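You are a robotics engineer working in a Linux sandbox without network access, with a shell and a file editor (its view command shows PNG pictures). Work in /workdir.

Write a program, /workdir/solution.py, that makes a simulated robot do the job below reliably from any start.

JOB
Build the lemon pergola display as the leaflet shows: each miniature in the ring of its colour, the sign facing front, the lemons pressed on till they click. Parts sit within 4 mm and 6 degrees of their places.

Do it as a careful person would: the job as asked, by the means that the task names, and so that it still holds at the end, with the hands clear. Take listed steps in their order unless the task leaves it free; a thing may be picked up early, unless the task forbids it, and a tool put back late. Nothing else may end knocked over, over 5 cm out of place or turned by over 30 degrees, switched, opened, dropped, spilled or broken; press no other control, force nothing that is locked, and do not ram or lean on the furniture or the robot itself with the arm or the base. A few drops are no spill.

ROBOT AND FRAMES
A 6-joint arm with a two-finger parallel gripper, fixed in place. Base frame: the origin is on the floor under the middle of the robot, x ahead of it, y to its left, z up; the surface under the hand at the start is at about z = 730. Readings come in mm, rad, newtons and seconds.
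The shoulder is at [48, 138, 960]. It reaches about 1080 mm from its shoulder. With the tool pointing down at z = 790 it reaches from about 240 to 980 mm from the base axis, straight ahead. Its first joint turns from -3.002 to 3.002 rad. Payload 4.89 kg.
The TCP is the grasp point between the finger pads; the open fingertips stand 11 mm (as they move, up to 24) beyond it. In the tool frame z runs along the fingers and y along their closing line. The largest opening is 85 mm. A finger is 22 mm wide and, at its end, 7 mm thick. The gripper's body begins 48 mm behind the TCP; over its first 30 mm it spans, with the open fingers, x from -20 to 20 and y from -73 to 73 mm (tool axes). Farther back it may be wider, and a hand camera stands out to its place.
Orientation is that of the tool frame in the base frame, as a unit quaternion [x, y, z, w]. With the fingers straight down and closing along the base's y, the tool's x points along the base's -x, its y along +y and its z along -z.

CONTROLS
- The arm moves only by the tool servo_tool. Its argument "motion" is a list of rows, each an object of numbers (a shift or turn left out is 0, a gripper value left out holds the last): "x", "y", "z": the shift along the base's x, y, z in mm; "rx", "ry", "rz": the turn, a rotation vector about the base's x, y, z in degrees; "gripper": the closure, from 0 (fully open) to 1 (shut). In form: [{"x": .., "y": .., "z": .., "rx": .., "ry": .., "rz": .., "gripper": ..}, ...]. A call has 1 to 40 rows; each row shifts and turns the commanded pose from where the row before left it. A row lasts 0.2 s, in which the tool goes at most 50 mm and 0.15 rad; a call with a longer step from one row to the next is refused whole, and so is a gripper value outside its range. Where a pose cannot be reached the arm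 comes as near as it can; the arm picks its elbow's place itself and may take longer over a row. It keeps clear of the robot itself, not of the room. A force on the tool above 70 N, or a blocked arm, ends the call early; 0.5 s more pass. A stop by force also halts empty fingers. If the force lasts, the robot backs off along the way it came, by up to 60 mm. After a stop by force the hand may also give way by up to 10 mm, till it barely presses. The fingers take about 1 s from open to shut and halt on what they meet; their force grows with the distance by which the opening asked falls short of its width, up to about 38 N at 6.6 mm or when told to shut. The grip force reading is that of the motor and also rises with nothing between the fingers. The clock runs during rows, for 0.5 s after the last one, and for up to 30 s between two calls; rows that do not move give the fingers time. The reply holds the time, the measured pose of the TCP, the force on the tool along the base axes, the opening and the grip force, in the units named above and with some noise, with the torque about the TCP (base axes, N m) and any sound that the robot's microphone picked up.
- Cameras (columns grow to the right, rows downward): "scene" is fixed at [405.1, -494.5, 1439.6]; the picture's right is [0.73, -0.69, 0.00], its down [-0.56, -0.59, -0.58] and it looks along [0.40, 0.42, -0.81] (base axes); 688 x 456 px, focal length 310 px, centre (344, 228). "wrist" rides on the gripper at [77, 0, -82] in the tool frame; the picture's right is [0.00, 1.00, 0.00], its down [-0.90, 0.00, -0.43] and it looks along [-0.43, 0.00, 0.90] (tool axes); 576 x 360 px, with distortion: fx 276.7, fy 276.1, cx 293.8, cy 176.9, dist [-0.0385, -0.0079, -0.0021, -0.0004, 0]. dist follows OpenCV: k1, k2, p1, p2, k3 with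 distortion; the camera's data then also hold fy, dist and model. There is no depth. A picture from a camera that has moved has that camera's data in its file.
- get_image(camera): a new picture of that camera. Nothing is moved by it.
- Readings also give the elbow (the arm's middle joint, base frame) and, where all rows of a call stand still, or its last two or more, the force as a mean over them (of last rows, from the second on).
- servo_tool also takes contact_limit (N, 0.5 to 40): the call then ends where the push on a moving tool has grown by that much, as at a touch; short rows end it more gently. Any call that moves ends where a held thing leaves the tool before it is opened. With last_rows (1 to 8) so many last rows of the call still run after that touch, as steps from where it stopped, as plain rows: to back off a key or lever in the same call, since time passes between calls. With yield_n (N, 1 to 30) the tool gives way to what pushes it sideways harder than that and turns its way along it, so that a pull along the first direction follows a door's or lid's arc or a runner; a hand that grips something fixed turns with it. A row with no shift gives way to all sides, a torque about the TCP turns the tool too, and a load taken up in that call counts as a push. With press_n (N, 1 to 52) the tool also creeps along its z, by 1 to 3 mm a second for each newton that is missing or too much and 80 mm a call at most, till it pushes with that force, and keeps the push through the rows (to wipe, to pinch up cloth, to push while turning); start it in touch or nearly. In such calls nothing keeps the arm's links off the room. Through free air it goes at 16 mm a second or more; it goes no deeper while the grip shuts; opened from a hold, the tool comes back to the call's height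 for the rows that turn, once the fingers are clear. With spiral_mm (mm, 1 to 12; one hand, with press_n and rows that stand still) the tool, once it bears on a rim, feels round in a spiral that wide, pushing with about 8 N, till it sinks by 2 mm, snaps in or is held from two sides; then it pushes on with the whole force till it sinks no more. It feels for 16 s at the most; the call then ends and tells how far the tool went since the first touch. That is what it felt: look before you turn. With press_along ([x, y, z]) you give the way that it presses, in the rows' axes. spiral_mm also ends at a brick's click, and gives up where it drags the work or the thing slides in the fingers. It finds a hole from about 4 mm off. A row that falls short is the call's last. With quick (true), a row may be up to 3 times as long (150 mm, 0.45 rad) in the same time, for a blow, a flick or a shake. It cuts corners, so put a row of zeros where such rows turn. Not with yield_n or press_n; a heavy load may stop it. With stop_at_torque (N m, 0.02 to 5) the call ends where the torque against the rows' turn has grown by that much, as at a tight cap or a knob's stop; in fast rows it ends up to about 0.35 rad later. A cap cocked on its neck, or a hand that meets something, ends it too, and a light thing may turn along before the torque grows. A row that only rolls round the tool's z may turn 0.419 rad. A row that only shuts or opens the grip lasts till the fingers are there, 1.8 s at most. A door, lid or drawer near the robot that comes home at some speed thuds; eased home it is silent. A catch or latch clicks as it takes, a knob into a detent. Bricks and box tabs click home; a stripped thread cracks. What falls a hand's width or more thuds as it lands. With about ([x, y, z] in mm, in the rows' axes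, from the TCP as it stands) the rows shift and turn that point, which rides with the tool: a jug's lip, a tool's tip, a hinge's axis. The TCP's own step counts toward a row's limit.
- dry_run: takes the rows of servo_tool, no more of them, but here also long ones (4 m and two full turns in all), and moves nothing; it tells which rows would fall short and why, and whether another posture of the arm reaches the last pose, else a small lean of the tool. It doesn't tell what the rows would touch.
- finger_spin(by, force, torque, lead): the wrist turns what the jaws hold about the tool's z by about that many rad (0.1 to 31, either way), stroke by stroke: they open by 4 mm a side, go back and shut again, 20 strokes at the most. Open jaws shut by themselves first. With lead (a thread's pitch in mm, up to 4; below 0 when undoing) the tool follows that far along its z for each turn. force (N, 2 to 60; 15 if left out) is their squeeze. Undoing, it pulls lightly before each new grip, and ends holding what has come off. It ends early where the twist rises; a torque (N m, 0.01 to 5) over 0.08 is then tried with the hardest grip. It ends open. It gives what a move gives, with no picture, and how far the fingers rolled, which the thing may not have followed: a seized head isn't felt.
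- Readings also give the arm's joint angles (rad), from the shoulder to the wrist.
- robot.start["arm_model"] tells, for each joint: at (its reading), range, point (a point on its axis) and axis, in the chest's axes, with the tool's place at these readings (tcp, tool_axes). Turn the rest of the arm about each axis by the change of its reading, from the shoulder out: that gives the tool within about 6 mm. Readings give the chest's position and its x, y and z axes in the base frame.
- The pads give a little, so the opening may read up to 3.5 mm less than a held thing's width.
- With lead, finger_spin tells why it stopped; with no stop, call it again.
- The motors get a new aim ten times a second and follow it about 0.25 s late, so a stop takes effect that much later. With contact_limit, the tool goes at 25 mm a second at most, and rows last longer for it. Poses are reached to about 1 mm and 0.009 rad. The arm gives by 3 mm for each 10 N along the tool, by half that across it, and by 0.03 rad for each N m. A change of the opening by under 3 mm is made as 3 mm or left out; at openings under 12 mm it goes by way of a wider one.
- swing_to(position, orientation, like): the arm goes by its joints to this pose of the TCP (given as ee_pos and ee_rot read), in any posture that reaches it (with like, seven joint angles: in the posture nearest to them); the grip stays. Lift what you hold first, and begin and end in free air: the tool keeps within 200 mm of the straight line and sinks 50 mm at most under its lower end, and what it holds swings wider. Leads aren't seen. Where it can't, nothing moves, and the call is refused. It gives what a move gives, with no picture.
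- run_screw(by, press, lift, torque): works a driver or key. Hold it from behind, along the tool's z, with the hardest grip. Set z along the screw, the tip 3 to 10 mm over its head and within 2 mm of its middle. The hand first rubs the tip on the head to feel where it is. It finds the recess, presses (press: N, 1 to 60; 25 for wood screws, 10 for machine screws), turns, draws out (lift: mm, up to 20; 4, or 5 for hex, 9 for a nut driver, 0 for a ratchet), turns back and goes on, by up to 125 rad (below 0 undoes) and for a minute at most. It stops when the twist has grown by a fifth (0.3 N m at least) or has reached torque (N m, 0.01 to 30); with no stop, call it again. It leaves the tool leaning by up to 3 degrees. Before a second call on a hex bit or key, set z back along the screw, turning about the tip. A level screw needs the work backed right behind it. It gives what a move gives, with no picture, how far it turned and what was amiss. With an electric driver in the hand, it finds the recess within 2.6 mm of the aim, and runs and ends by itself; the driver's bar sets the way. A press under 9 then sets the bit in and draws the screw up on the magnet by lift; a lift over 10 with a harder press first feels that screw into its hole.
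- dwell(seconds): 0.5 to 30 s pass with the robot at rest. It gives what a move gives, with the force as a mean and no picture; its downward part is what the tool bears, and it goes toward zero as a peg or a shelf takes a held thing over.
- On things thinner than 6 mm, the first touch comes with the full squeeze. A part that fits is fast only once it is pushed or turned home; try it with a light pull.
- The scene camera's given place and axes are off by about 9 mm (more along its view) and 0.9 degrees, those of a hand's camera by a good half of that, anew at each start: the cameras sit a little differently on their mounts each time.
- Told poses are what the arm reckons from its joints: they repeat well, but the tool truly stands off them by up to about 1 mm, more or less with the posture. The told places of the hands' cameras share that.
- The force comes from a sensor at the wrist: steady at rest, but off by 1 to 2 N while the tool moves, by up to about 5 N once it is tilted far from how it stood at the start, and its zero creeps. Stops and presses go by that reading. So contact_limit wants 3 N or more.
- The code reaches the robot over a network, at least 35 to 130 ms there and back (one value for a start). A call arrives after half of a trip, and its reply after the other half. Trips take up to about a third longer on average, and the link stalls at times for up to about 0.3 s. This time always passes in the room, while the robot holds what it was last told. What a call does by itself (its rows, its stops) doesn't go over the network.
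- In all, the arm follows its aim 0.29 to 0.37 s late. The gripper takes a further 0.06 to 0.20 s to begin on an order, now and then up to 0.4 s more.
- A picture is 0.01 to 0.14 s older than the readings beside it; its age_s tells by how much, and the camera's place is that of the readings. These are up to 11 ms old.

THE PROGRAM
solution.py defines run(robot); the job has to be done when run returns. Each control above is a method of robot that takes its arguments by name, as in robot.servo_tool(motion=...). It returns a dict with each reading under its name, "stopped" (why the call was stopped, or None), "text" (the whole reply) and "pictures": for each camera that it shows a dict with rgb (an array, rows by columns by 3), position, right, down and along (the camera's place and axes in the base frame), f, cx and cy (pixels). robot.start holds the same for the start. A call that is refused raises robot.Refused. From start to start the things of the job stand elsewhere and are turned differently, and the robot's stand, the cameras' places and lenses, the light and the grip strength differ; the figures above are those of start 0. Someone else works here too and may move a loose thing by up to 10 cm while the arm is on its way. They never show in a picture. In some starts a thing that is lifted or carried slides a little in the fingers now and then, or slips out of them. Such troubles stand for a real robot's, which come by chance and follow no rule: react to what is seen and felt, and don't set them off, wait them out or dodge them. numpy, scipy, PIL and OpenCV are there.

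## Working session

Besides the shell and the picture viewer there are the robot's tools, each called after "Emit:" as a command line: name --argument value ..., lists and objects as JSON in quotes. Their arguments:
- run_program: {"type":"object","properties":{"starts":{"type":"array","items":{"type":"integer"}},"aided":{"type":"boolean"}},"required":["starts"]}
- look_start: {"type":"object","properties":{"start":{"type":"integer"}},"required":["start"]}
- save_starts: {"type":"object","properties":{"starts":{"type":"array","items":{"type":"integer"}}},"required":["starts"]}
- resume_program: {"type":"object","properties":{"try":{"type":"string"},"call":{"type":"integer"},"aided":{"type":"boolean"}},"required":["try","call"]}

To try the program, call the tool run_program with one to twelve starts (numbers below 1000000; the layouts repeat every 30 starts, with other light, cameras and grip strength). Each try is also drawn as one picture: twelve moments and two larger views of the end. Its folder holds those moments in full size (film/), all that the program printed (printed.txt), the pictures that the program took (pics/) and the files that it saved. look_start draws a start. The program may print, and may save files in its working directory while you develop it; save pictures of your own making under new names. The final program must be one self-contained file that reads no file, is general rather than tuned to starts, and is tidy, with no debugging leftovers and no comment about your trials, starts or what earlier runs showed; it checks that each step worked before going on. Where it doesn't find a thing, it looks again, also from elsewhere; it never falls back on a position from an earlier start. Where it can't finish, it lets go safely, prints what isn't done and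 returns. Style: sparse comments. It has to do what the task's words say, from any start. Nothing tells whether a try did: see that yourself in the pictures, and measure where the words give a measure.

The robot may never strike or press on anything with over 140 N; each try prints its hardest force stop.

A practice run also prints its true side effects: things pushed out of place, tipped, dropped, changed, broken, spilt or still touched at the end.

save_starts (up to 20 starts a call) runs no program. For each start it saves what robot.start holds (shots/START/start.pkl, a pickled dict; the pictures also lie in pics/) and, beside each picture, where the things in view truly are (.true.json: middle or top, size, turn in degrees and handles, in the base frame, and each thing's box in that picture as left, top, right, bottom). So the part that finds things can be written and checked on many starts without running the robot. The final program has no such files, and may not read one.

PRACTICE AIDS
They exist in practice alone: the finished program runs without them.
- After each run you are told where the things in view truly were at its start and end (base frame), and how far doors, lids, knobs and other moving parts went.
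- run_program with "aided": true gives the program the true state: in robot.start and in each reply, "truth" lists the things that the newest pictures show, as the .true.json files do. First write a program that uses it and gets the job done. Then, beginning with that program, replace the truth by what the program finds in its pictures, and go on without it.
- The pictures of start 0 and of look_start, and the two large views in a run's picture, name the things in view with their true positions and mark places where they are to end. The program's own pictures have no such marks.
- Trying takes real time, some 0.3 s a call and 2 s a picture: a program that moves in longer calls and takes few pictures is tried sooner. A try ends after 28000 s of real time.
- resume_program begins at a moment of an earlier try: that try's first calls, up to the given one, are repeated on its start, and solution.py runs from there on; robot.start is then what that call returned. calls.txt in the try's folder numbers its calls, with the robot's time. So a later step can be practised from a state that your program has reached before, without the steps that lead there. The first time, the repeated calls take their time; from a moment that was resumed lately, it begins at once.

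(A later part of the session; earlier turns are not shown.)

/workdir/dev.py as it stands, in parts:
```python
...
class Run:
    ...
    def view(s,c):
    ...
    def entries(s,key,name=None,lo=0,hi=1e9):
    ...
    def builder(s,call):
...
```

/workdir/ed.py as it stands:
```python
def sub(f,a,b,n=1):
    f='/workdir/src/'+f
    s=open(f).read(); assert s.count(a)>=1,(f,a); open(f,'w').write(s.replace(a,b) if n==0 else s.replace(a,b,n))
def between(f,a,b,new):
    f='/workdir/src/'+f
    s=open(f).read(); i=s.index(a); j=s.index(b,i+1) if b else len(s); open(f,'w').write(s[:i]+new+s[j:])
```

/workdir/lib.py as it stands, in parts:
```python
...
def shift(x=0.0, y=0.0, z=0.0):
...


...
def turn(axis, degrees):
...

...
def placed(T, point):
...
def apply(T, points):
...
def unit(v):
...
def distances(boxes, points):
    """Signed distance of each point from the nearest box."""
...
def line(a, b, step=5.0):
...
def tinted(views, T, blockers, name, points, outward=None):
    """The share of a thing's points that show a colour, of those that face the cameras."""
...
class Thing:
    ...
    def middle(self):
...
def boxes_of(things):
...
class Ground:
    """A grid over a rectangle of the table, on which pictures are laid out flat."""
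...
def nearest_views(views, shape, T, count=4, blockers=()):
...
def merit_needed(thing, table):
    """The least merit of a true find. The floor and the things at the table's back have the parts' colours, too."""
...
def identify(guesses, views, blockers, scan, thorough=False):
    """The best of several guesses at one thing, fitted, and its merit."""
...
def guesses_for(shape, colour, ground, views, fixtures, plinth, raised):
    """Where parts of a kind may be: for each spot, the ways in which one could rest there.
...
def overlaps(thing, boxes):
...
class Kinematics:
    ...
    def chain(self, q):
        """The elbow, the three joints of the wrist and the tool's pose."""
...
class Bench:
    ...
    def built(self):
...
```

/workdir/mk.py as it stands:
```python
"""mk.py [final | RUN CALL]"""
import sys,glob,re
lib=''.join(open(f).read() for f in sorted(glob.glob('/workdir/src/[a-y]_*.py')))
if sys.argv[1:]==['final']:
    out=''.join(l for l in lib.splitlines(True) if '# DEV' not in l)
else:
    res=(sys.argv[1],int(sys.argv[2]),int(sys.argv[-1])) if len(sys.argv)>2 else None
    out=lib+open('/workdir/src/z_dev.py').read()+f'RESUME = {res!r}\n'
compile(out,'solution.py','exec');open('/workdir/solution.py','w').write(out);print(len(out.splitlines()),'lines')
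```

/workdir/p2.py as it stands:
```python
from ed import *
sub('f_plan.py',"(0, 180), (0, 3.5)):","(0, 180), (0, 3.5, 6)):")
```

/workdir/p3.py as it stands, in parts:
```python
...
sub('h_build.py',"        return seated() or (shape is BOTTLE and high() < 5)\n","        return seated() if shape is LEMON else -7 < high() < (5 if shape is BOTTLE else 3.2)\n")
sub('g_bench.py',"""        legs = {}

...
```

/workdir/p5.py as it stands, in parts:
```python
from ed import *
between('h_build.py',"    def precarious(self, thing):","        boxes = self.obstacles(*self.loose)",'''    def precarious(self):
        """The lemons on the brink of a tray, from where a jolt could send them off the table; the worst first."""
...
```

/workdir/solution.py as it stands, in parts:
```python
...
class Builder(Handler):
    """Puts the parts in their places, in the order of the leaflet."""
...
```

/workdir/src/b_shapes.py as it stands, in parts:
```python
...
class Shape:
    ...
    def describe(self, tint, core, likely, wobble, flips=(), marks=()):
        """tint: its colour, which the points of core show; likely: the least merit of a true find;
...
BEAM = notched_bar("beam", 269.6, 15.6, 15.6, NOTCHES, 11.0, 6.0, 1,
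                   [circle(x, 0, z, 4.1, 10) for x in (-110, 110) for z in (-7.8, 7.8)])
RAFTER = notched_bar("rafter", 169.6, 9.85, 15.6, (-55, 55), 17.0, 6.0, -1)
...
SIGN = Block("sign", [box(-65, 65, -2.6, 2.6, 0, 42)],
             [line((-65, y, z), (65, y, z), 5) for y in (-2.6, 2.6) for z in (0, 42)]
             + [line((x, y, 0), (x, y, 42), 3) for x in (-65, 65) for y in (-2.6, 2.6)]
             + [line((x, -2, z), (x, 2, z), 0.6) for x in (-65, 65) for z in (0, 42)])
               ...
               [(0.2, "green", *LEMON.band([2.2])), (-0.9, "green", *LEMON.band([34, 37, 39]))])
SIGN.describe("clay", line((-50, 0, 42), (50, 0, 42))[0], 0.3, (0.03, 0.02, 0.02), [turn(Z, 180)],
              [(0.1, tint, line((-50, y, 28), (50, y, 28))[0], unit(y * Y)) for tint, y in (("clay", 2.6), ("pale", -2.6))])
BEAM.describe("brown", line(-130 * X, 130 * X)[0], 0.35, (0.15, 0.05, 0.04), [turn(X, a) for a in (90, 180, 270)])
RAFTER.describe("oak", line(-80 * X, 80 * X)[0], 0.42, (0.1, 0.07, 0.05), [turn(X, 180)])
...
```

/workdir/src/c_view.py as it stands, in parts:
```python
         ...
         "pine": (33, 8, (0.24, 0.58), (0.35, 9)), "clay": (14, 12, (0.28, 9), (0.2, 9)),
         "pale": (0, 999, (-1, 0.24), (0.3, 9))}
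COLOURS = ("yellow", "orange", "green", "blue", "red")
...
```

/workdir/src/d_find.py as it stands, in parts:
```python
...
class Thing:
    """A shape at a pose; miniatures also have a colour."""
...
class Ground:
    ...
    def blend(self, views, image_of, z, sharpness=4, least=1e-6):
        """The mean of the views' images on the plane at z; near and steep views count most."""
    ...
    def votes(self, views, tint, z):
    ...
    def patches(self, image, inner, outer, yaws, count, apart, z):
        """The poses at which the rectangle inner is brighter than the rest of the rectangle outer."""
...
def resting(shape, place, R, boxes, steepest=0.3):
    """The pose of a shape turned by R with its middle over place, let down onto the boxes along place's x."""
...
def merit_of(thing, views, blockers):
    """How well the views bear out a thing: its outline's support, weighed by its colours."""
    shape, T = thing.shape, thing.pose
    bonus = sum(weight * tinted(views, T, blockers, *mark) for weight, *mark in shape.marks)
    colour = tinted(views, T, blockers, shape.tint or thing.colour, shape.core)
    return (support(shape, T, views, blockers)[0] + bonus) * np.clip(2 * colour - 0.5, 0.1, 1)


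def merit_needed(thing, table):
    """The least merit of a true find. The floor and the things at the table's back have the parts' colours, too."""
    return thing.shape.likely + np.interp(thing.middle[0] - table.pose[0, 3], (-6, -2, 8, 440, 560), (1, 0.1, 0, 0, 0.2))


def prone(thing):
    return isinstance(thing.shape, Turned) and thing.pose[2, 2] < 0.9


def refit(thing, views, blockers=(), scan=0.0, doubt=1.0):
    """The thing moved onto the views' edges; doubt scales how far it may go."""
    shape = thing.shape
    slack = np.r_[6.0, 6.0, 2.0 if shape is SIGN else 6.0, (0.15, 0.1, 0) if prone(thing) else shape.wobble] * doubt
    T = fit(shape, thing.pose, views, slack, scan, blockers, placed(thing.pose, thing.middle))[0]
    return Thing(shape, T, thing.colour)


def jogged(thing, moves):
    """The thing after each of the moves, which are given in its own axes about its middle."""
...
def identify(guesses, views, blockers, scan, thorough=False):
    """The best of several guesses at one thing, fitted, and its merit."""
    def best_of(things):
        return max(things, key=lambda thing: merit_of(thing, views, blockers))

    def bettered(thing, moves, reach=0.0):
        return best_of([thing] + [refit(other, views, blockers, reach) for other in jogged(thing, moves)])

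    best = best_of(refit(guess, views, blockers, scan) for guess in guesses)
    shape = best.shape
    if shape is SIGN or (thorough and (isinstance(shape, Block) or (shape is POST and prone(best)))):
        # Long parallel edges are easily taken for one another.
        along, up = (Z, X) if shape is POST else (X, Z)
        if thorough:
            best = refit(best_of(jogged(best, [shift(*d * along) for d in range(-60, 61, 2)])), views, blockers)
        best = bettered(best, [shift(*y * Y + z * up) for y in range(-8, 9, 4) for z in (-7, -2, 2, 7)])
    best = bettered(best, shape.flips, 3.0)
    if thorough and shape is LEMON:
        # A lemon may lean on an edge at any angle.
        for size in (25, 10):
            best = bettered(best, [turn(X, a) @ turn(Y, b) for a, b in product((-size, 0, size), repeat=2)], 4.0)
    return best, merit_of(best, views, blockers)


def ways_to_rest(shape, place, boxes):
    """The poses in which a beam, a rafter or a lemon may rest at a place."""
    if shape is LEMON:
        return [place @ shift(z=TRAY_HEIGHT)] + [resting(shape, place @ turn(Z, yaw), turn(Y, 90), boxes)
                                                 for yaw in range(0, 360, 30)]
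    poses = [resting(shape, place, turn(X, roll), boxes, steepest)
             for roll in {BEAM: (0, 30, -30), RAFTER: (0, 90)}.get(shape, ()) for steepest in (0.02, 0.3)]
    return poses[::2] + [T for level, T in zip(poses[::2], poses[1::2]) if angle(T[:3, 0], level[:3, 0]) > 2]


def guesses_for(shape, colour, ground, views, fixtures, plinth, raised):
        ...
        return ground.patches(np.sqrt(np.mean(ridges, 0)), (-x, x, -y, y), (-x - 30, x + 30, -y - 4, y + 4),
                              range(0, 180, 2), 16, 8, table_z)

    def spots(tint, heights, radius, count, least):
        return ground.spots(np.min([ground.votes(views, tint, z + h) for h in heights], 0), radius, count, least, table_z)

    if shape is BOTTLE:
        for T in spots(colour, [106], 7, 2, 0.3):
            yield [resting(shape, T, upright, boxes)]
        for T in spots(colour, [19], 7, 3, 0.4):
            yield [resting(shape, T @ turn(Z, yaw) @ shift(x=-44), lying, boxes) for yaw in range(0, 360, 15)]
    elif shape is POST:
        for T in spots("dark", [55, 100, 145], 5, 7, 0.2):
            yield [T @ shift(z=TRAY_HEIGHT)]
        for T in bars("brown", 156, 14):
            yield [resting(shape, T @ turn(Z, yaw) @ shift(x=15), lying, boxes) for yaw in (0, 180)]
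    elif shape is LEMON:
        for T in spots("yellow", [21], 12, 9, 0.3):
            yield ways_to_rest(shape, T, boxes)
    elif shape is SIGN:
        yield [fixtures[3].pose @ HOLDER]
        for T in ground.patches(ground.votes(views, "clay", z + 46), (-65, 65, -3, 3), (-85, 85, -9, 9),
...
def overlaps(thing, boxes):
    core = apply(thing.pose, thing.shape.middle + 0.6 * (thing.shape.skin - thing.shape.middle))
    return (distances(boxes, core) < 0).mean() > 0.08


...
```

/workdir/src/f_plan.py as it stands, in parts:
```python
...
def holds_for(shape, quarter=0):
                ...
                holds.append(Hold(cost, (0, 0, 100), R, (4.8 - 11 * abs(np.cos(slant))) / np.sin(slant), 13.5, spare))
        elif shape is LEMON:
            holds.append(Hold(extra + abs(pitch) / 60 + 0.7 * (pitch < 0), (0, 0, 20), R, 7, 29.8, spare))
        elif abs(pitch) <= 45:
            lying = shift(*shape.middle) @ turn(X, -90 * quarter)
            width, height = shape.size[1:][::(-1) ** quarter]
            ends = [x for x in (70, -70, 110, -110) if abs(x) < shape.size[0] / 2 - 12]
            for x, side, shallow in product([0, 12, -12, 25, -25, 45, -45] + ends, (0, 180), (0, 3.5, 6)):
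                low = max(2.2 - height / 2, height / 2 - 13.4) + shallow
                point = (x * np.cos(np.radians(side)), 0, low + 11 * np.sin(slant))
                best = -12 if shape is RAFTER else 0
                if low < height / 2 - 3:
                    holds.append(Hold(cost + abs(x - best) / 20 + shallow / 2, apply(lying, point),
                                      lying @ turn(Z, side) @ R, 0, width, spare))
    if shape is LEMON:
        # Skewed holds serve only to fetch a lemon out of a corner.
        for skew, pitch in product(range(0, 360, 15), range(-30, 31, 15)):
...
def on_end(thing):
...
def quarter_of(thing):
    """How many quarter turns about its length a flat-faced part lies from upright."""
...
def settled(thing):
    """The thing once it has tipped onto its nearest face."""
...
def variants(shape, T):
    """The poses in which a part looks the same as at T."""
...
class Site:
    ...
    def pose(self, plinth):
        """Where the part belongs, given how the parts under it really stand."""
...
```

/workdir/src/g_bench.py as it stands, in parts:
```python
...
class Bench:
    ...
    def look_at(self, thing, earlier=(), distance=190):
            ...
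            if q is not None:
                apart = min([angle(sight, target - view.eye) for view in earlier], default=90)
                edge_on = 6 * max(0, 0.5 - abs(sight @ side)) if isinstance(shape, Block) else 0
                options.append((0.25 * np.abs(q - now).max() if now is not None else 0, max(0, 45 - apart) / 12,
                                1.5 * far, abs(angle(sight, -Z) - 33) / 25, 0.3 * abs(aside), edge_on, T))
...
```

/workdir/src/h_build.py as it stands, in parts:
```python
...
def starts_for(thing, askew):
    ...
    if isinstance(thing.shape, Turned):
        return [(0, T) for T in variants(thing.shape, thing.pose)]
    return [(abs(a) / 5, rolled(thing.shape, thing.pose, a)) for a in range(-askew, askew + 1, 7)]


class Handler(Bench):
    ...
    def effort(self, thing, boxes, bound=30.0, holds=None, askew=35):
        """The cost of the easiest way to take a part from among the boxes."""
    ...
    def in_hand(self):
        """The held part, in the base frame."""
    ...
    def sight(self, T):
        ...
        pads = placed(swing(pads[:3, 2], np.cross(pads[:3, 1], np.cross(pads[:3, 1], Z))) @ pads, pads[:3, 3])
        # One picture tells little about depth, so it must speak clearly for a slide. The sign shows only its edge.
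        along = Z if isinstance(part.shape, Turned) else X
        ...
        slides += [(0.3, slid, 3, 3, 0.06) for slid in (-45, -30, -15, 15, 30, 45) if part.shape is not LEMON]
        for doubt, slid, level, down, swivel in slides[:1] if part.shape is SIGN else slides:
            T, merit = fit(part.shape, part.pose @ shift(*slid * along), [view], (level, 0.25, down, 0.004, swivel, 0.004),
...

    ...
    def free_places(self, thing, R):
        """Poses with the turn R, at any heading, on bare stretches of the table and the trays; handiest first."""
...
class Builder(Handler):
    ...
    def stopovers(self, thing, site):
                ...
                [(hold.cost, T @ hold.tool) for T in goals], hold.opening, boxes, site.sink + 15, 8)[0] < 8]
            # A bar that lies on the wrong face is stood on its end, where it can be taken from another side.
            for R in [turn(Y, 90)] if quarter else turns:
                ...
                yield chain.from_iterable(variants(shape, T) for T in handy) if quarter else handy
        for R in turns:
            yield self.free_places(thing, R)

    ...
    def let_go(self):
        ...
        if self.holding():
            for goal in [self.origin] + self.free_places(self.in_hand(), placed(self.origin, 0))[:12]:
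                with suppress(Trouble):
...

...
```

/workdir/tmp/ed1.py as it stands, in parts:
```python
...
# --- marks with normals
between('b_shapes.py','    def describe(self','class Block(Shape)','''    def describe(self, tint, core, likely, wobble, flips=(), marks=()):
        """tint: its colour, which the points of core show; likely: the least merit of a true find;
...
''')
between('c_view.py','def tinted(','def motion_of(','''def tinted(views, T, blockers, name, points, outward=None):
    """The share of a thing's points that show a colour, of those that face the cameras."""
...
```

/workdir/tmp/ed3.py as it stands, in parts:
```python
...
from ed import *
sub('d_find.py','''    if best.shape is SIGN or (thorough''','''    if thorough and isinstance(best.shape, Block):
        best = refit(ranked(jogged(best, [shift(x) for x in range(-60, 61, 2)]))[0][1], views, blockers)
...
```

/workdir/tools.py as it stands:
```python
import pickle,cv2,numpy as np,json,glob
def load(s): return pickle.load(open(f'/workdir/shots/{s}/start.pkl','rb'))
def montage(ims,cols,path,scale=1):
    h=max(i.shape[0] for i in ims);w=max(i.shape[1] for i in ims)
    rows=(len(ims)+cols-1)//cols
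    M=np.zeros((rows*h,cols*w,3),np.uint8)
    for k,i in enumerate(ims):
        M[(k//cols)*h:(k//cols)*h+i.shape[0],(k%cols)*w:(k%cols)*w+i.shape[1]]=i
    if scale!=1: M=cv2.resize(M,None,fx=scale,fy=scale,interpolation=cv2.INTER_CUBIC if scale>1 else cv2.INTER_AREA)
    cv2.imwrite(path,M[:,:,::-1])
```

View /workdir/tmp/a.png

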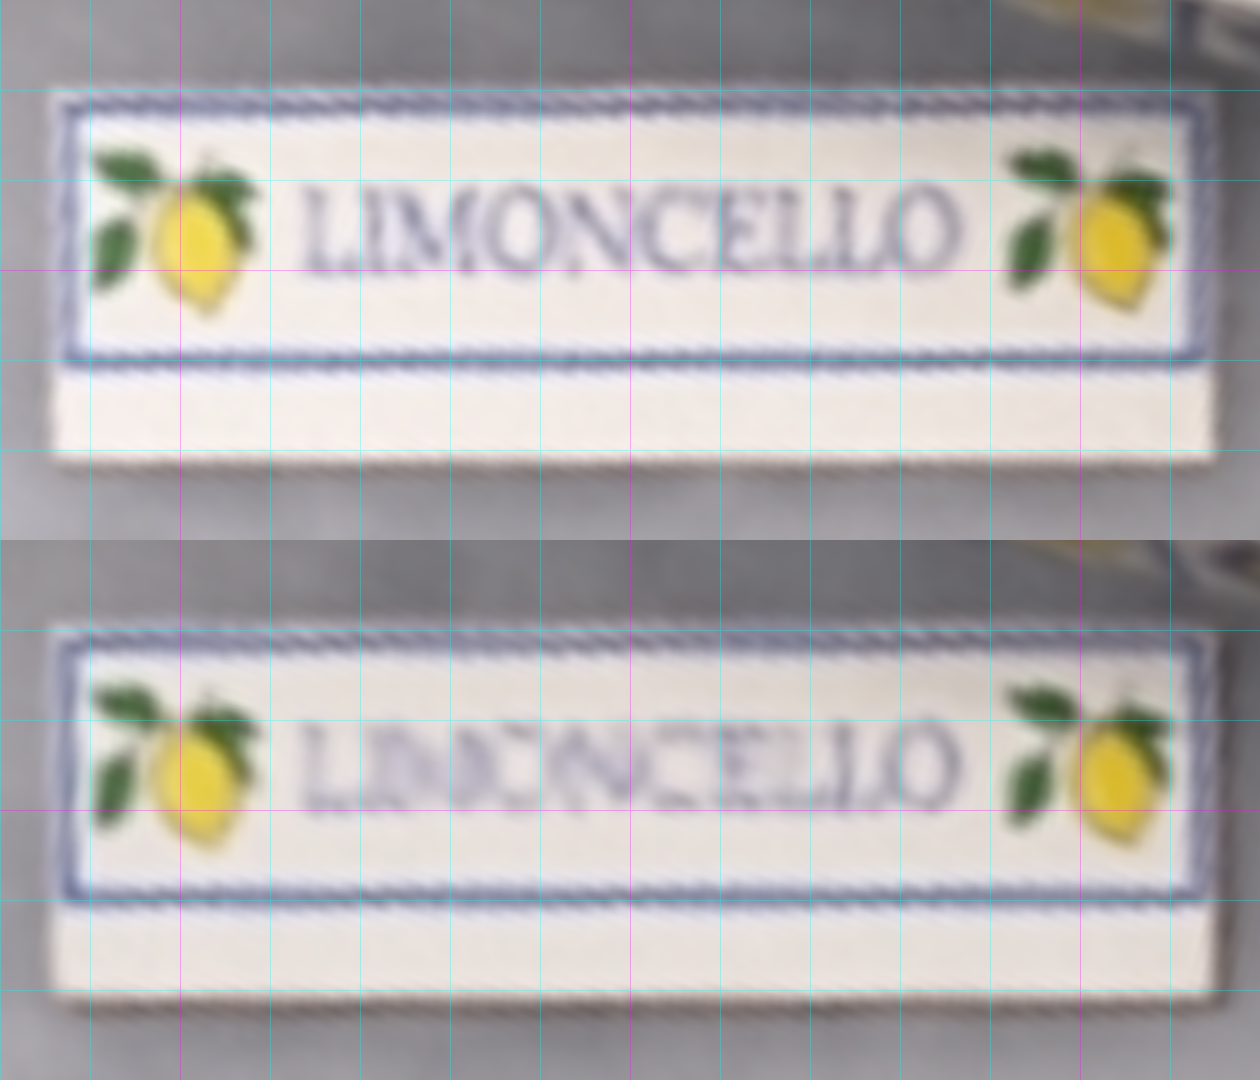

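```bash
cd /workdir && cp -r src src_bak6 && cat > p6.py <<'E'
from ed import *
sub('b_shapes.py','''SIGN.describe("clay", line((-50, 0, 42), (50, 0, 42))[0], 0.3, (0.03, 0.02, 0.02), [turn(Z, 180)],
              [(0.1, tint, line((-50, y, 28), (50, y, 28))[0], unit(y * Y)) for tint, y in (("clay", 2.6), ("pale", -2.6))])
''','''SIGN_BACK = "clay", np.vstack([line((-55, 2.6, z), (55, 2.6, z))[0] for z in (14, 28)]), Y
PRINTED_LEMONS = "yellow", np.array([(x, -2.6, z) for x in (-48, 54) for z in (21, 23.5, 26)]), -Y
PRINTED_LEAVES = "green", np.array([(x + dx, -2.6, z) for x in (-48, 54) for dx, z in ((-8, 32), (-9.5, 23), (4, 30))]), -Y
SIGN.describe("clay", line((-50, 0, 42), (50, 0, 42))[0], 0.3, (0.03, 0.02, 0.02), [turn(Z, 180)],
              [(0.1, *SIGN_BACK), (0.1, "pale", line((-50, -2.6, 28), (50, -2.6, 28))[0], -Y), (0.2, *PRINTED_LEAVES)])
''')
sub('d_find.py','''    colour = tinted(views, T, blockers, shape.tint or thing.colour, shape.core)
''','''    patches = [SIGN_BACK, PRINTED_LEMONS] if shape is SIGN and prone(thing) else [(shape.tint or thing.colour, shape.core)]
    colour = max(tinted(views, T, blockers, *patch) for patch in patches)
''')
sub('d_find.py','''    return isinstance(thing.shape, Turned) and thing.pose[2, 2] < 0.9
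''','''    return thing.shape not in (BEAM, RAFTER) and thing.pose[2, 2] < 0.9
''')
sub('d_find.py','''    slack = np.r_[6.0, 6.0, 2.0 if shape is SIGN else 6.0, (0.15, 0.1, 0) if prone(thing) else shape.wobble] * doubt
''','''    if prone(thing):
        slack = np.r_[6, 6, 6, 0.15, 0.1, 0.1 * (shape is SIGN)] * doubt
    else:
        slack = np.r_[6, 6, 2 if shape is SIGN else 6, shape.wobble] * doubt
''')
sub('d_find.py','''    best = bettered(best, shape.flips, 3.0)
''','''    best = bettered(best, shape.flips, 3.0)
    if shape is SIGN and prone(best):
        best = bettered(best, [turn(Y, 180)])
''')
sub('d_find.py','''    """The poses in which a beam, a rafter or a lemon may rest at a place."""''','''    """The poses in which a lemon or a flat-faced part may lie at a place."""''')
between('d_find.py','''    poses = [resting(shape, place, turn(X, roll), boxes, steepest)''','''    return poses[::2] +''','''    rolls = {BEAM: (0, 30, -30), RAFTER: (0, 90), SIGN: (90, 72, 108, -90, -72, -108)}.get(shape, ())
    turns = [turn(X, roll) for roll in rolls] + [turn(Z, 180) @ turn(X, roll) for roll in rolls if roll < -45]
    poses = [resting(shape, place, R, boxes, steepest) for R in turns for steepest in (0.02, 0.3)]
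''')
sub('d_find.py','''            yield [resting(shape, T, upright, boxes)]
    else:
''','''            yield [resting(shape, T, upright, boxes)]
        for image in (ground.votes(views, "clay", z + 10), ground.blend(views, lambda view: view.log.min(2), z + 10)):
            for T in ground.patches(image, (-62, 62, -19, 19), (-75, 75, -31, 31), range(0, 180, 4), 3, 25, table_z):
                yield ways_to_rest(shape, T, boxes)
    else:
''')
sub('f_plan.py','''                low = max(2.2 - height / 2, height / 2 - 13.4) + shallow''','''                low = max(min(2.2, 0.3 * height) - height / 2, height / 2 - 13.4) + shallow''')
sub('g_bench.py','''                edge_on = 6 * max(0, 0.5 - abs(sight @ side)) if isinstance(shape, Block) else 0
''','''                facing = sight @ thing.pose[:3, 1] if shape is SIGN and on_end(thing) else abs(sight @ side)
                edge_on = 6 * max(0, 0.5 - facing) if isinstance(shape, Block) else 0
''')
sub('h_build.py','''        return [(0, T) for T in variants(thing.shape, thing.pose)]
    return [(abs(a)''','''        return [(0, T) for T in variants(thing.shape, thing.pose)]
    if thing.shape is SIGN and quarter_of(thing):
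        return [(0, thing.pose)]
    return [(abs(a)''')
sub('h_build.py','''slides[:1] if part.shape is SIGN else slides''','''slides[:1] if self.hold.width < 6 else slides''')
sub('h_build.py','''The sign shows only its edge.''','''Of a thin part it shows too little.''')
between('h_build.py','''            # A bar that lies on the wrong face''','''        for R in turns:
            yield self.free_places''','''            # A part that lies on the wrong face is stood on its end, where it can be taken from another side.
            # Which edge of the sign is its top may show only then.
            doubts = [np.eye(4)] + [turn(Y, 180)] * (shape is SIGN and quarter > 0)
            for R in [turn(Y, 90), turn(Y, -90)] if quarter else turns:
                handy = (T for T in self.free_places(thing, R)[:360]
                         if all(self.effort(other, boxes, 9, holds, 0) < 9
                                for x in (20, 0) for other in jogged(Thing(shape, shift(x) @ T), doubts)))
                yield chain.from_iterable(variants(shape, T) for T in handy) if quarter else handy
''')
sub('h_build.py','''            for goal in [self.origin] + self.free_places(self.in_hand(), placed(self.origin, 0))[:12]:''',
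'''            level = placed(settled(Thing(self.held.shape, self.origin)).pose, 0)
            for goal in [self.origin] + self.free_places(self.in_hand(), level)[:12]:''')
E
python3 p6.py && cat t35.py par.sh t31.py
```

```text
from dev import *
import sys
for spec in sys.argv[1].split():
    name,_,ck=spec.partition(':');r=Run(name);cks=sorted(r.d['ck']);t0=time.time()
    if not ck:
        b=r.builder(cks[0]);vs=[r.view(k) for k in sorted(r.d['shots']) if k<=cks[0]];early=[]
    else:
        b=r.builder(int(ck));vs=list(r.entries('surveyed',None,int(ck),int(ck)))[0][2];early=r.builder(max(c for c in cks if c<int(ck))).loose
    F=find_parts(b.wanted(),vs,b.fixtures,b.built(),early);out=f'{spec} {len(F)}/{len(b.wanted())} {time.time()-t0:.0f}s'
    for f in F:
        o=[t for t in b.loose if t.kind==f.kind and norm(t.middle-f.middle)<6 and angle(t.pose[:3,2],f.pose[:3,2])<30]
        m=getattr(f,'merit',-1)
        if not o or m<f.shape.likely+.08: out+=f"\n    {'' if o else 'NEW '}{f} {f.middle.round()} {f.pose[:3,2]} {m:.2f}"
    for t in b.loose:
        if not [f for f in F if t.kind==f.kind and norm(t.middle-f.middle)<6 and angle(t.pose[:3,2],f.pose[:3,2])<30]: out+=f'\n    GONE {t} {t.middle.round()} {t.pose[:3,2]}'
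    print(out,flush=True)
export OMP_NUM_THREADS=1 OPENBLAS_NUM_THREADS=1
python3 -c "import dev"
python3 $1 "$2" $4 > tmp/o1 2>&1 & (sleep 1; python3 $1 "$3" $4 >tmp/o2 2>&1); wait; cat tmp/o1 tmp/o2
from dev import *
import sys
for spec in sys.argv[1].split():
    name,ck=spec.split(':');r=Run(name);ck=max(c for c in r.d['ck'] if c<=int(ck));b=r.builder(ck);site=next(s for s in b.sites if not s.part)
    for t in b.loose:
        if t.shape is not site.shape: continue
        t0=time.time();p=b.staging(t,site);out=f'{name} {ck} {t.middle} {t.pose[:3,2]} {time.time()-t0:.0f}s '
        if p:
            c,h,pick,place=p;goal=place@inv(h.tool);out+=f'cost {c:.1f} tilts {angle(pick[:3,2],-Z):.0f} {angle(place[:3,2],-Z):.0f} to {goal[:3,3]} {goal[:3,2]}'
            if True:
                old=t.pose;t.pose=goal;d=b.direct(t,site);out+=f' direct {d and round(d[0],1)}';t.pose=old
        print(out,flush=True)
```

```bash
cd /workdir && grep -h surveyed runs/028_start17/log.txt runs/036_start25/log.txt | cut -c1-100; bash par.sh t35.py "037:196 028_start17:316" "036_start25:258 032_start23"
```

```text
 316  503.9 surveyed 15 15 [0.0 -0.1 0.3]
 344  561.0 surveyed 15 15 [0.1 0.2 0.1]
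 375  631.2 surveyed 15 15 [0.1 -0.2 -0.2]
 403  689.7 surveyed 15 15 [0.0 0.1 0.1]
 434  753.0 surveyed 15 15 [-0.1 -0.1 -0.1]
 462  812.5 surveyed 15 15 [-0.2 -0.0 -0.1]
 490  871.3 surveyed 15 15 [0.2 0.0 0.0]
  87  150.9 surveyed 19 20 [0.1 -0.1 -0.1]
 258  498.4 surveyed 14 15 [0.3 0.0 0.1]
 296  601.9 surveyed 14 15 [-0.0 -0.1 -0.1]
 334  709.5 surveyed 14 15 [0.1 -0.1 0.0]
 372  815.9 surveyed 14 15 [-0.2 0.1 -0.1]
 410  924.8 surveyed 14 15 [0.3 0.0 -0.0]
 451 1035.8 surveyed 14 15 [-0.2 -0.0 0.0]
Traceback (most recent call last):
  File "/workdir/t35.py", line 8, in <module>
    b=r.builder(int(ck));vs=list(r.entries('surveyed',None,int(ck),int(ck)))[0][2];early=r.builder(max(c for c in cks if c<int(ck))).loose
                                                                                                   ~~~^^^^^^^^^^^^^^^^^^^^^^^^^^^^^
ValueError: max() iterable argument is empty
036_start25:258 14/15 39s
    NEW sign [ 562. -432.  748.] [0.1  0.94 0.32] 0.61
    rafter [ 561. -408.  756.] [0.   0.04 1.  ] -1.00
    GONE sign [ 561. -418.  777.] [-0.   -0.11  0.99]
032_start23 20/20 31s
```

```bash
cd /workdir && sed -i 's/early=r.builder(max(c for c in cks if c<int(ck))).loose/early=r.builder(max([c for c in cks if c<int(ck)] or cks)).loose/' t35.py && bash par.sh t35.py "037:196 028_start17:316" "036_start25:296 028_start17:344"; python3 t43.py 036_start25 "562,-432,748" 230 258 160
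```

```text
037:196 15/15 54s
028_start17:316 15/15 17s
    NEW sign [ 650. -469.  752.] [-0.05 -0.03  1.  ] 0.39
    GONE sign [500. 103. 757.] [ 0.13 -0.    0.99]
036_start25:296 14/15 43s
    NEW sign [ 561. -433.  752.] [-0.09 -0.99 -0.13] 0.60
    rafter [ 561. -408.  756.] [0.   0.04 1.  ] -1.00
    GONE sign [ 769. -446.  761.] [-0.13 -0.01  0.99]
028_start17:344 15/15 17s
    NEW sign [ 650. -465.  752.] [ 0.04  0.98 -0.17] 0.78
    GONE sign [ 650. -472.  752.] [-0.03 -0.03  1.  ]
ok
```

View /workdir/tmp/a.png

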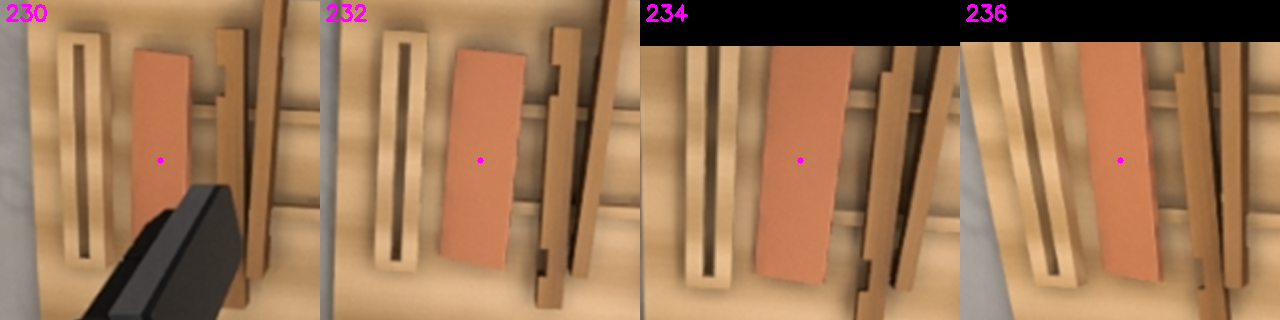

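```bash
cd /workdir && cat > t53.py <<'E'
from dev import *
import sys
for spec in sys.argv[1].split():
    name,ck=spec.split(':');r=Run(name);b=r.builder(int(ck));vs=list(r.entries('surveyed',None,int(ck),int(ck)))[0][2]
    table=b.fixtures[0].pose[:3,3];ground=Ground(table[:2]-[30,600],table[:2]+[640,600],2.0);known=boxes_of(b.built());trays=boxes_of(b.fixtures[2:])
    print(spec)
    for poses in guesses_for(SIGN,None,ground,vs,b.fixtures,b.plinth,0):
        t0=time.time();near=nearest_views(vs,SIGN,poses[0],4,known)
        t,m=identify([Thing(SIGN,T) for T in poses],near,known+trays,9.0)
        print(' ',len(poses),apply(poses[0],SIGN.middle).round(),'->',t.middle.round(),t.pose[:3,1],t.pose[:3,2],f'{m:.2f} need {merit_needed(t,b.fixtures[0]):.2f}',overlaps(t,boxes_of([*b.fixtures,*b.built()])),f'{time.time()-t0:.1f}s')
E
bash par.sh t53.py "037:196 028_start17:316" "036_start25:296"
```

```text
037:196
  1 [ 700. -574.  759.] -> [ 699. -560.  747.] [ 0.08  0.99 -0.06] [0.01 0.06 1.  ] 0.05 need 0.30 True 1.1s
  1 [ 883. -543.  766.] -> [ 884. -556.  763.] [-0.99  0.02 -0.12] [-0.12 -0.06  0.99] 0.19 need 0.30 False 1.2s
  1 [ 895. -421.  766.] -> [ 894. -422.  754.] [-1.   -0.01 -0.06] [-0.06  0.14  0.99] 0.23 need 0.30 False 1.1s
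  1 [547. -35. 751.] -> [548. -36. 754.] [-1.    0.    0.09] [ 0.09 -0.    1.  ] 0.38 need 0.39 False 0.8s
  18 [ 873. -409.  748.] -> [ 870. -412.  737.] [-0.03 -0.07  1.  ] [ 1.   -0.07  0.03] 0.35 need 0.30 True 2.7s
  18 [ 861. -571.  748.] -> [ 855. -563.  753.] [-0.5  -0.05  0.87] [ 0.87 -0.05  0.49] 0.32 need 0.30 False 2.7s
  9 [ 867. -487.  748.] -> [ 862. -495.  751.] [-0.52  0.15  0.84] [-0.84  0.08 -0.54] 0.34 need 0.30 False 1.8s
  18 [ 885. -449.  748.] -> [ 873. -455.  738.] [ 0.09 -0.02  1.  ] [ 0.99 -0.06 -0.09] 0.45 need 0.30 True 2.7s
  18 [ 793. -439.  747.] -> [ 788. -442.  741.] [0.   0.03 1.  ] [ 0.07  1.   -0.03] 0.04 need 0.30 False 2.9s
  18 [ 795. -387.  747.] -> [ 792. -390.  735.] [-0.09  0.14  0.99] [-0.16 -0.98  0.13] 0.05 need 0.30 True 2.8s
028_start17:316
  1 [ 648. -487.  759.] -> [ 640. -483.  757.] [0.04 1.   0.  ] [-0.01 -0.    1.  ] 0.05 need 0.30 False 1.1s
  1 [ 644. -444.  759.] -> [ 647. -442.  761.] [0.05 1.   0.01] [ 0.01 -0.01  1.  ] 0.32 need 0.30 False 1.0s
  1 [ 504. -228.  751.] -> [ 498. -229.  752.] [-1.    0.    0.01] [ 0.01 -0.    1.  ] 0.22 need 0.40 False 0.5s
  1 [ 646. -468.  759.] -> [ 650. -469.  752.] [0.   1.   0.03] [-0.05 -0.03  1.  ] 0.39 need 0.30 False 1.1s
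  18 [ 654. -474.  750.] -> [ 650. -471.  744.] [-0.01  0.64  0.76] [-0.05 -0.76  0.64] 0.76 need 0.30 True 2.3s
  18 [ 808. -318.  748.] -> [ 806. -306.  744.] [-0.22  0.19  0.96] [ 0.97 -0.09  0.24] 0.30 need 0.30 True 2.6s
  9 [ 962. -376.  732.] -> [ 949. -366.  754.] [ 0.24 -0.23  0.94] [-0.6   0.73  0.33] 0.58 need 0.32 False 1.9s
  9 [ 470. -416.  732.] -> [ 481. -417.  745.] [-0.3   0.02 -0.95] [ 0.95 -0.   -0.3 ] 0.07 need 1.30 False 0.4s
  9 [ 470. -526.  732.] -> [ 477. -535.  727.] [-0.19  0.06 -0.98] [ 0.98  0.   -0.19] 0.08 need 1.30 False 0.7s
  9 [ 470. -236.  732.] -> [ 480. -239.  737.] [ 0.18 -0.03  0.98] [-0.98  0.    0.18] 0.08 need 1.30 False 0.5s
036_start25:296
  1 [ 557. -480.  759.] -> [ 550. -468.  747.] [ 0.06  1.   -0.07] [0.01 0.07 1.  ] 0.06 need 0.30 True 1.2s
  1 [ 559. -415.  768.] -> [ 561. -416.  778.] [0.09 1.   0.03] [-0.02 -0.03  1.  ] 0.38 need 0.30 False 1.2s
  1 [ 769. -465.  759.] -> [ 776. -470.  748.] [-1.   -0.   -0.06] [-0.06 -0.08  0.99] 0.32 need 0.30 False 1.2s
  1 [ 883. -169.  752.] -> [ 877. -161.  763.] [0.99 0.04 0.14] [-0.13 -0.02  0.99] 0.35 need 0.36 False 1.2s
  9 [ 563. -435.  741.] -> [ 561. -433.  752.] [ 0.01 -0.13  0.99] [-0.09 -0.99 -0.13] 0.60 need 0.30 False 1.9s
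  18 [ 719. -313.  749.] -> [ 725. -305.  746.] [-0.23  0.07  0.97] [ 0.97 -0.07  0.23] 0.24 need 0.30 False 2.7s
  18 [ 709. -465.  749.] -> [ 708. -465.  741.] [-0.24 -0.04  0.97] [ 0.97 -0.09  0.23] 0.29 need 0.30 True 2.7s
  18 [ 765. -355.  749.] -> [ 792. -351.  740.] [0.12 0.12 0.99] [-0.98  0.16  0.1 ] 0.24 need 0.30 False 3.0s
  9 [971. 333. 733.] -> [960. 321. 741.] [ 0.37 -0.22 -0.9 ] [-0.86  0.29 -0.42] 0.29 need 0.50 False 2.1s
  9 [ 419. -205.  733.] -> [ 419. -198.  724.] [-0.22 -0.01 -0.97] [-0.97  0.    0.22] 0.04 need 0.30 True 2.0s
```

```bash
cd /workdir && python3 t43.py 028_start17 "650,-468,750" 290 325 130; grep -n "sign" runs/028_start17/log.txt | cut -c1-150 | head -20
```

```text
ok
102: 184  338.4 inspect sign [648.2 -488.6 758.3] [0.6 -2.1 -0.4] tilt 5.39 merit 0.89
185: 280  457.9 TROUBLE the sign does not go in
196: 320  533.0 inspect sign [504.2 161.1 753.8] [3.7 58.6 -3.6] tilt 13.41 merit 0.31
197: 320  533.0 TROUBLE the sign is not where it was
200: 348  592.4 inspect sign [649.2 -468.4 755.3] [-0.6 4.0 3.6] tilt 0.57 merit 0.38
203: 351  603.6 TROUBLE the sign is not where it was
206: 379  663.3 inspect sign [499.7 117.3 757.5] [-1.3 53.9 8.3] tilt 8.86 merit 0.30
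207: 379  663.3 TROUBLE the sign is not where it was
210: 407  720.9 inspect sign [644.9 -462.7 759.7] [-4.5 1.9 2.4] tilt 4.63 merit 0.36
213: 410  727.2 TROUBLE the sign is not where it was
216: 438  785.1 inspect sign [641.9 -454.1 745.1] [-8.6 -4.5 -10.2] tilt 0.77 merit 0.29
217: 438  785.1 TROUBLE the sign is not where it was
220: 466  844.2 inspect sign [503.6 120.4 753.5] [2.2 56.7 2.3] tilt 12.66 merit 0.30
221: 466  844.2 TROUBLE the sign is not where it was
224: 494  902.2 inspect sign [650.1 -462.0 757.0] [1.1 4.5 1.2] tilt 3.29 merit 0.38
227: 497  914.0 TROUBLE the sign is not where it was
```

View /workdir/tmp/a.png

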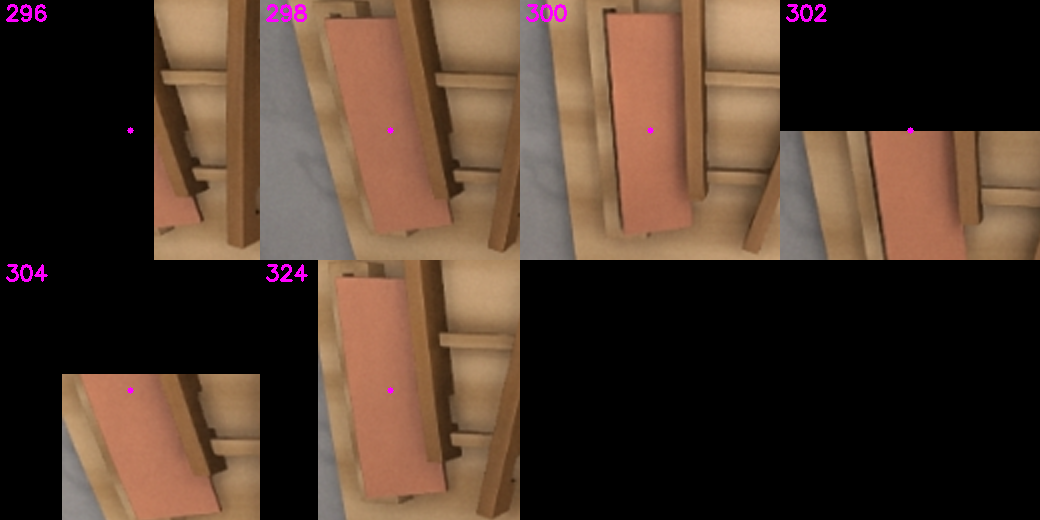

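```bash
cd /workdir && cat > p6.py <<'E'
from ed import *
sub('c_view.py','''"pale": (0, 999, (-1, 0.24), (0.3, 9))}''','''"pale": (0, 999, (-1, 0.24), (0.3, 9)), "white": (0, 999, (-1, 0.2), (0.78, 9))}''')
between('d_find.py','''        for image in (ground.votes(views, "clay", z + 10)''','''                yield ways_to_rest(shape, T, boxes)
    else:''','''        for tint in ("clay", "white"):
            for T in ground.patches(ground.votes(views, tint, z + 10), (-62, 62, -19, 19), (-75, 75, -31, 31),
                                    range(0, 180, 4), 3, 25, table_z):
''')
sub('d_find.py','''    return thing.shape.likely + np.interp(thing.middle[0] - table.pose[0, 3], (-6, -2, 8, 440, 560), (1, 0.1, 0, 0, 0.2))
''','''    likely = thing.shape.likely + 0.2 * (thing.shape is SIGN and prone(thing))
    return likely + np.interp(thing.middle[0] - table.pose[0, 3], (-6, -2, 8, 440, 560), (1, 0.1, 0, 0, 0.2))
''')
sub('d_find.py','''    core = apply(thing.pose, thing.shape.middle + 0.6 * (thing.shape.skin - thing.shape.middle))
    return (distances(boxes, core) < 0).mean() > 0.08
''','''    """Whether a thing stands in the boxes by more than the doubt in its place."""
    core = apply(thing.pose, thing.shape.middle + 0.6 * (thing.shape.skin - thing.shape.middle))
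    return (distances(boxes, core) < (-4 if thing.shape is SIGN and prone(thing) else 0)).mean() > 0.08
''')
E
python3 p6.py; bash par.sh t53.py "037:196" "028_start17:316" | cut -c1-140;  bash par.sh t35.py "037:196 028_start17:316" "036_start25:296 028_start17:375"
```

```text
037:196
  1 [ 700. -574.  759.] -> [ 699. -560.  747.] [ 0.08  0.99 -0.06] [0.01 0.06 1.  ] 0.05 need 0.30 True 1.2s
  1 [ 883. -543.  766.] -> [ 884. -556.  763.] [-0.99  0.02 -0.12] [-0.12 -0.06  0.99] 0.19 need 0.30 False 1.2s
  1 [ 895. -421.  766.] -> [ 894. -422.  754.] [-1.   -0.01 -0.06] [-0.06  0.14  0.99] 0.23 need 0.30 False 1.2s
  1 [547. -35. 751.] -> [548. -36. 754.] [-1.    0.    0.09] [ 0.09 -0.    1.  ] 0.38 need 0.39 False 0.9s
  18 [ 873. -409.  748.] -> [ 870. -412.  737.] [-0.03 -0.07  1.  ] [ 1.   -0.07  0.03] 0.35 need 0.50 False 3.0s
  18 [ 861. -571.  748.] -> [ 855. -563.  753.] [-0.5  -0.05  0.87] [ 0.87 -0.05  0.49] 0.32 need 0.50 False 2.9s
  9 [ 867. -487.  748.] -> [ 862. -495.  751.] [-0.52  0.15  0.84] [-0.84  0.08 -0.54] 0.34 need 0.50 False 1.9s
  9 [ 647. -119.  732.] -> [ 649. -121.  733.] [ 0.01  0.   -1.  ] [0.94 0.33 0.01] 0.93 need 0.50 False 2.0s
  9 [569. 385. 732.] -> [569. 387. 726.] [ 0.    0.02 -1.  ] [ 1. -0.  0.] 0.05 need 0.50 True 1.0s
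  9 [569. 257. 732.] -> [571. 259. 741.] [-0.1   0.05 -0.99] [ 1.   0.  -0.1] 0.05 need 0.50 False 1.8s
028_start17:316
  1 [ 648. -487.  759.] -> [ 640. -483.  757.] [0.04 1.   0.  ] [-0.01 -0.    1.  ] 0.05 need 0.30 False 1.1s
  1 [ 644. -444.  759.] -> [ 647. -442.  761.] [0.05 1.   0.01] [ 0.01 -0.01  1.  ] 0.32 need 0.30 False 1.1s
  1 [ 504. -228.  751.] -> [ 498. -229.  752.] [-1.    0.    0.01] [ 0.01 -0.    1.  ] 0.22 need 0.40 False 0.5s
  1 [ 646. -468.  759.] -> [ 650. -469.  752.] [0.   1.   0.03] [-0.05 -0.03  1.  ] 0.39 need 0.30 False 1.0s
  18 [ 654. -474.  750.] -> [ 650. -471.  744.] [-0.01  0.64  0.76] [-0.05 -0.76  0.64] 0.76 need 0.50 False 2.7s
  18 [ 808. -318.  748.] -> [ 806. -306.  744.] [-0.22  0.19  0.96] [ 0.97 -0.09  0.24] 0.30 need 0.50 False 2.9s
  9 [ 962. -376.  732.] -> [ 949. -366.  754.] [ 0.24 -0.23  0.94] [-0.6   0.73  0.33] 0.58 need 0.52 False 2.0s
  9 [520. 224. 732.] -> [522. 230. 741.] [-0.13  0.2  -0.97] [ 0.99 -0.   -0.14] 0.06 need 0.50 False 1.7s
  9 [940. -26. 732.] -> [943. -33. 747.] [ 0.67  0.16 -0.73] [-0.73 -0.04 -0.68] 0.07 need 0.50 True 1.9s
  9 [ 522. -170.  732.] -> [ 522. -172.  732.] [-0.19 -0.08 -0.98] [-0.98  0.    0.19] 0.04 need 0.50 False 1.8s
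037:196 15/15 29s
    NEW sign [ 649. -121.  733.] [0.94 0.33 0.01] 0.93
    GONE sign [548. -36. 754.] [ 0.09 -0.    1.  ]
028_start17:316 15/15 17s
    NEW sign [ 650. -470.  745.] [ 0.04  0.93 -0.37] 0.78
    GONE sign [500. 103. 757.] [ 0.13 -0.    0.99]
036_start25:296 14/15 72s
    rafter [ 561. -408.  756.] [0.   0.04 1.  ] -1.00
028_start17:375 15/15 18s
    NEW sign [ 650. -465.  753.] [-0.04 -0.97  0.24] 0.76
    GONE sign [501.  63. 749.] [ 0.18 -0.01  0.98]
```

```bash
cd /workdir && sed -i 's/likely + 0.2 \* (thing.shape is SIGN/likely + 0.15 * (thing.shape is SIGN/' src/d_find.py && grep -n "0.15 \* (thing.shape is SIGN" src/d_find.py && cat > exp3.py <<'E'

_adv=Builder.advance
class Done(Exception): pass
def _advance(self, site):
    if sum(bool(s.part) for s in self.sites) >= UPTO: raise Done()
    _adv(self, site)
Builder.advance=_advance
_bld=Builder.build
def _build2(self):
    try: _bld(self)
    except Done: pass
Builder.build=_build2
E
python3 mk.py 037_start23 196 && cat exp3.py >> solution.py && echo "UPTO=6" >> solution.py; tail -3 runs/037_start23/calls.txt | cut -c1-150
```

```text
181:    likely = thing.shape.likely + 0.15 * (thing.shape is SIGN and prone(thing))
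2163 lines
195 346.6 s servo_tool
196 346.7 s get_image
197 370.2 s servo_tool
```

Emit:
resume_program --try "037_start23" --call 196

```text
start 23: the program ran to its end; ended at 1069 s after 291 calls; force stops 0; side effects: none; picture: runs/038_start23/film.png
truly, at the start (base frame, mm): tiled pergola plinth middle [770.0, -127.0, 744.0], turned -84.0 degrees; chestnut post middle [867.0, 270.0, 831.0], turned -93.0 degrees; chestnut post middle [864.0, 202.0, 831.0], turned -93.0 degrees; chestnut post middle [860.0, 134.0, 831.0], turned -93.0 degrees; chestnut post middle [857.0, 66.0, 831.0], turned -93.0 degrees; notched beam middle [905.0, -482.0, 754.0], turned -94.0 degrees; notched beam middle [857.0, -478.0, 754.0], turned -94.0 degrees; pergola rafter middle [724.0, -353.0, 754.0], turned -94.0 degrees; pergola rafter middle [720.0, -403.0, 754.0], turned -94.0 degrees; pergola rafter middle [717.0, -453.0, 754.0], turned -94.0 degrees; pergola rafter middle [713.0, -503.0, 754.0], turned -94.0 degrees; lemon display miniature middle [764.0, 115.0, 789.0], turned -80.0 degrees; melon display miniature middle [772.0, 286.0, 789.0], turned -113.0 degrees; pistachio display miniature middle [762.0, 58.0, 789.0], turned -69.0 degrees; aniseed display miniature middle [767.0, 172.0, 789.0], turned -91.0 degrees; berry display miniature middle [783.0, 226.0, 789.0], turned 59.0 degrees
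truly, at the end (base frame, mm): tiled pergola plinth middle [770.0, -127.0, 744.0], turned -84.0 degrees; chestnut post middle [867.0, 270.0, 831.0], turned -93.0 degrees; chestnut post middle [864.0, 202.0, 831.0], turned -93.0 degrees; chestnut post middle [860.0, 134.0, 831.0], turned -93.0 degrees; chestnut post middle [857.0, 66.0, 831.0], turned -93.0 degrees; notched beam middle [905.0, -483.0, 754.0], turned -94.0 degrees; notched beam middle [857.0, -479.0, 754.0], turned -94.0 degrees; pergola rafter middle [724.0, -354.0, 754.0], turned -94.0 degrees; pergola rafter middle [720.0, -404.0, 754.0], turned -94.0 degrees; pergola rafter middle [716.0, -454.0, 754.0], turned -94.0 degrees; pergola rafter middle [713.0, -504.0, 754.0], turned -94.0 degrees; lemon display miniature middle [766.0, -41.0, 803.0], turned -104.0 degrees; melon display miniature middle [771.0, -84.0, 801.0], turned -167.0 degrees; pistachio display miniature middle [776.0, -127.0, 801.0], turned -108.0 degrees; aniseed display miniature middle [779.0, -168.0, 801.0], turned -131.0 degrees; berry display miniature middle [784.0, -211.0, 801.0], turned 5.0 degrees
Not placed: 1 x sign, 4 x post, 2 x beam, 4 x rafter, 4 x lemon; the sign can't be taken.
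calls 487 cpu 270
```

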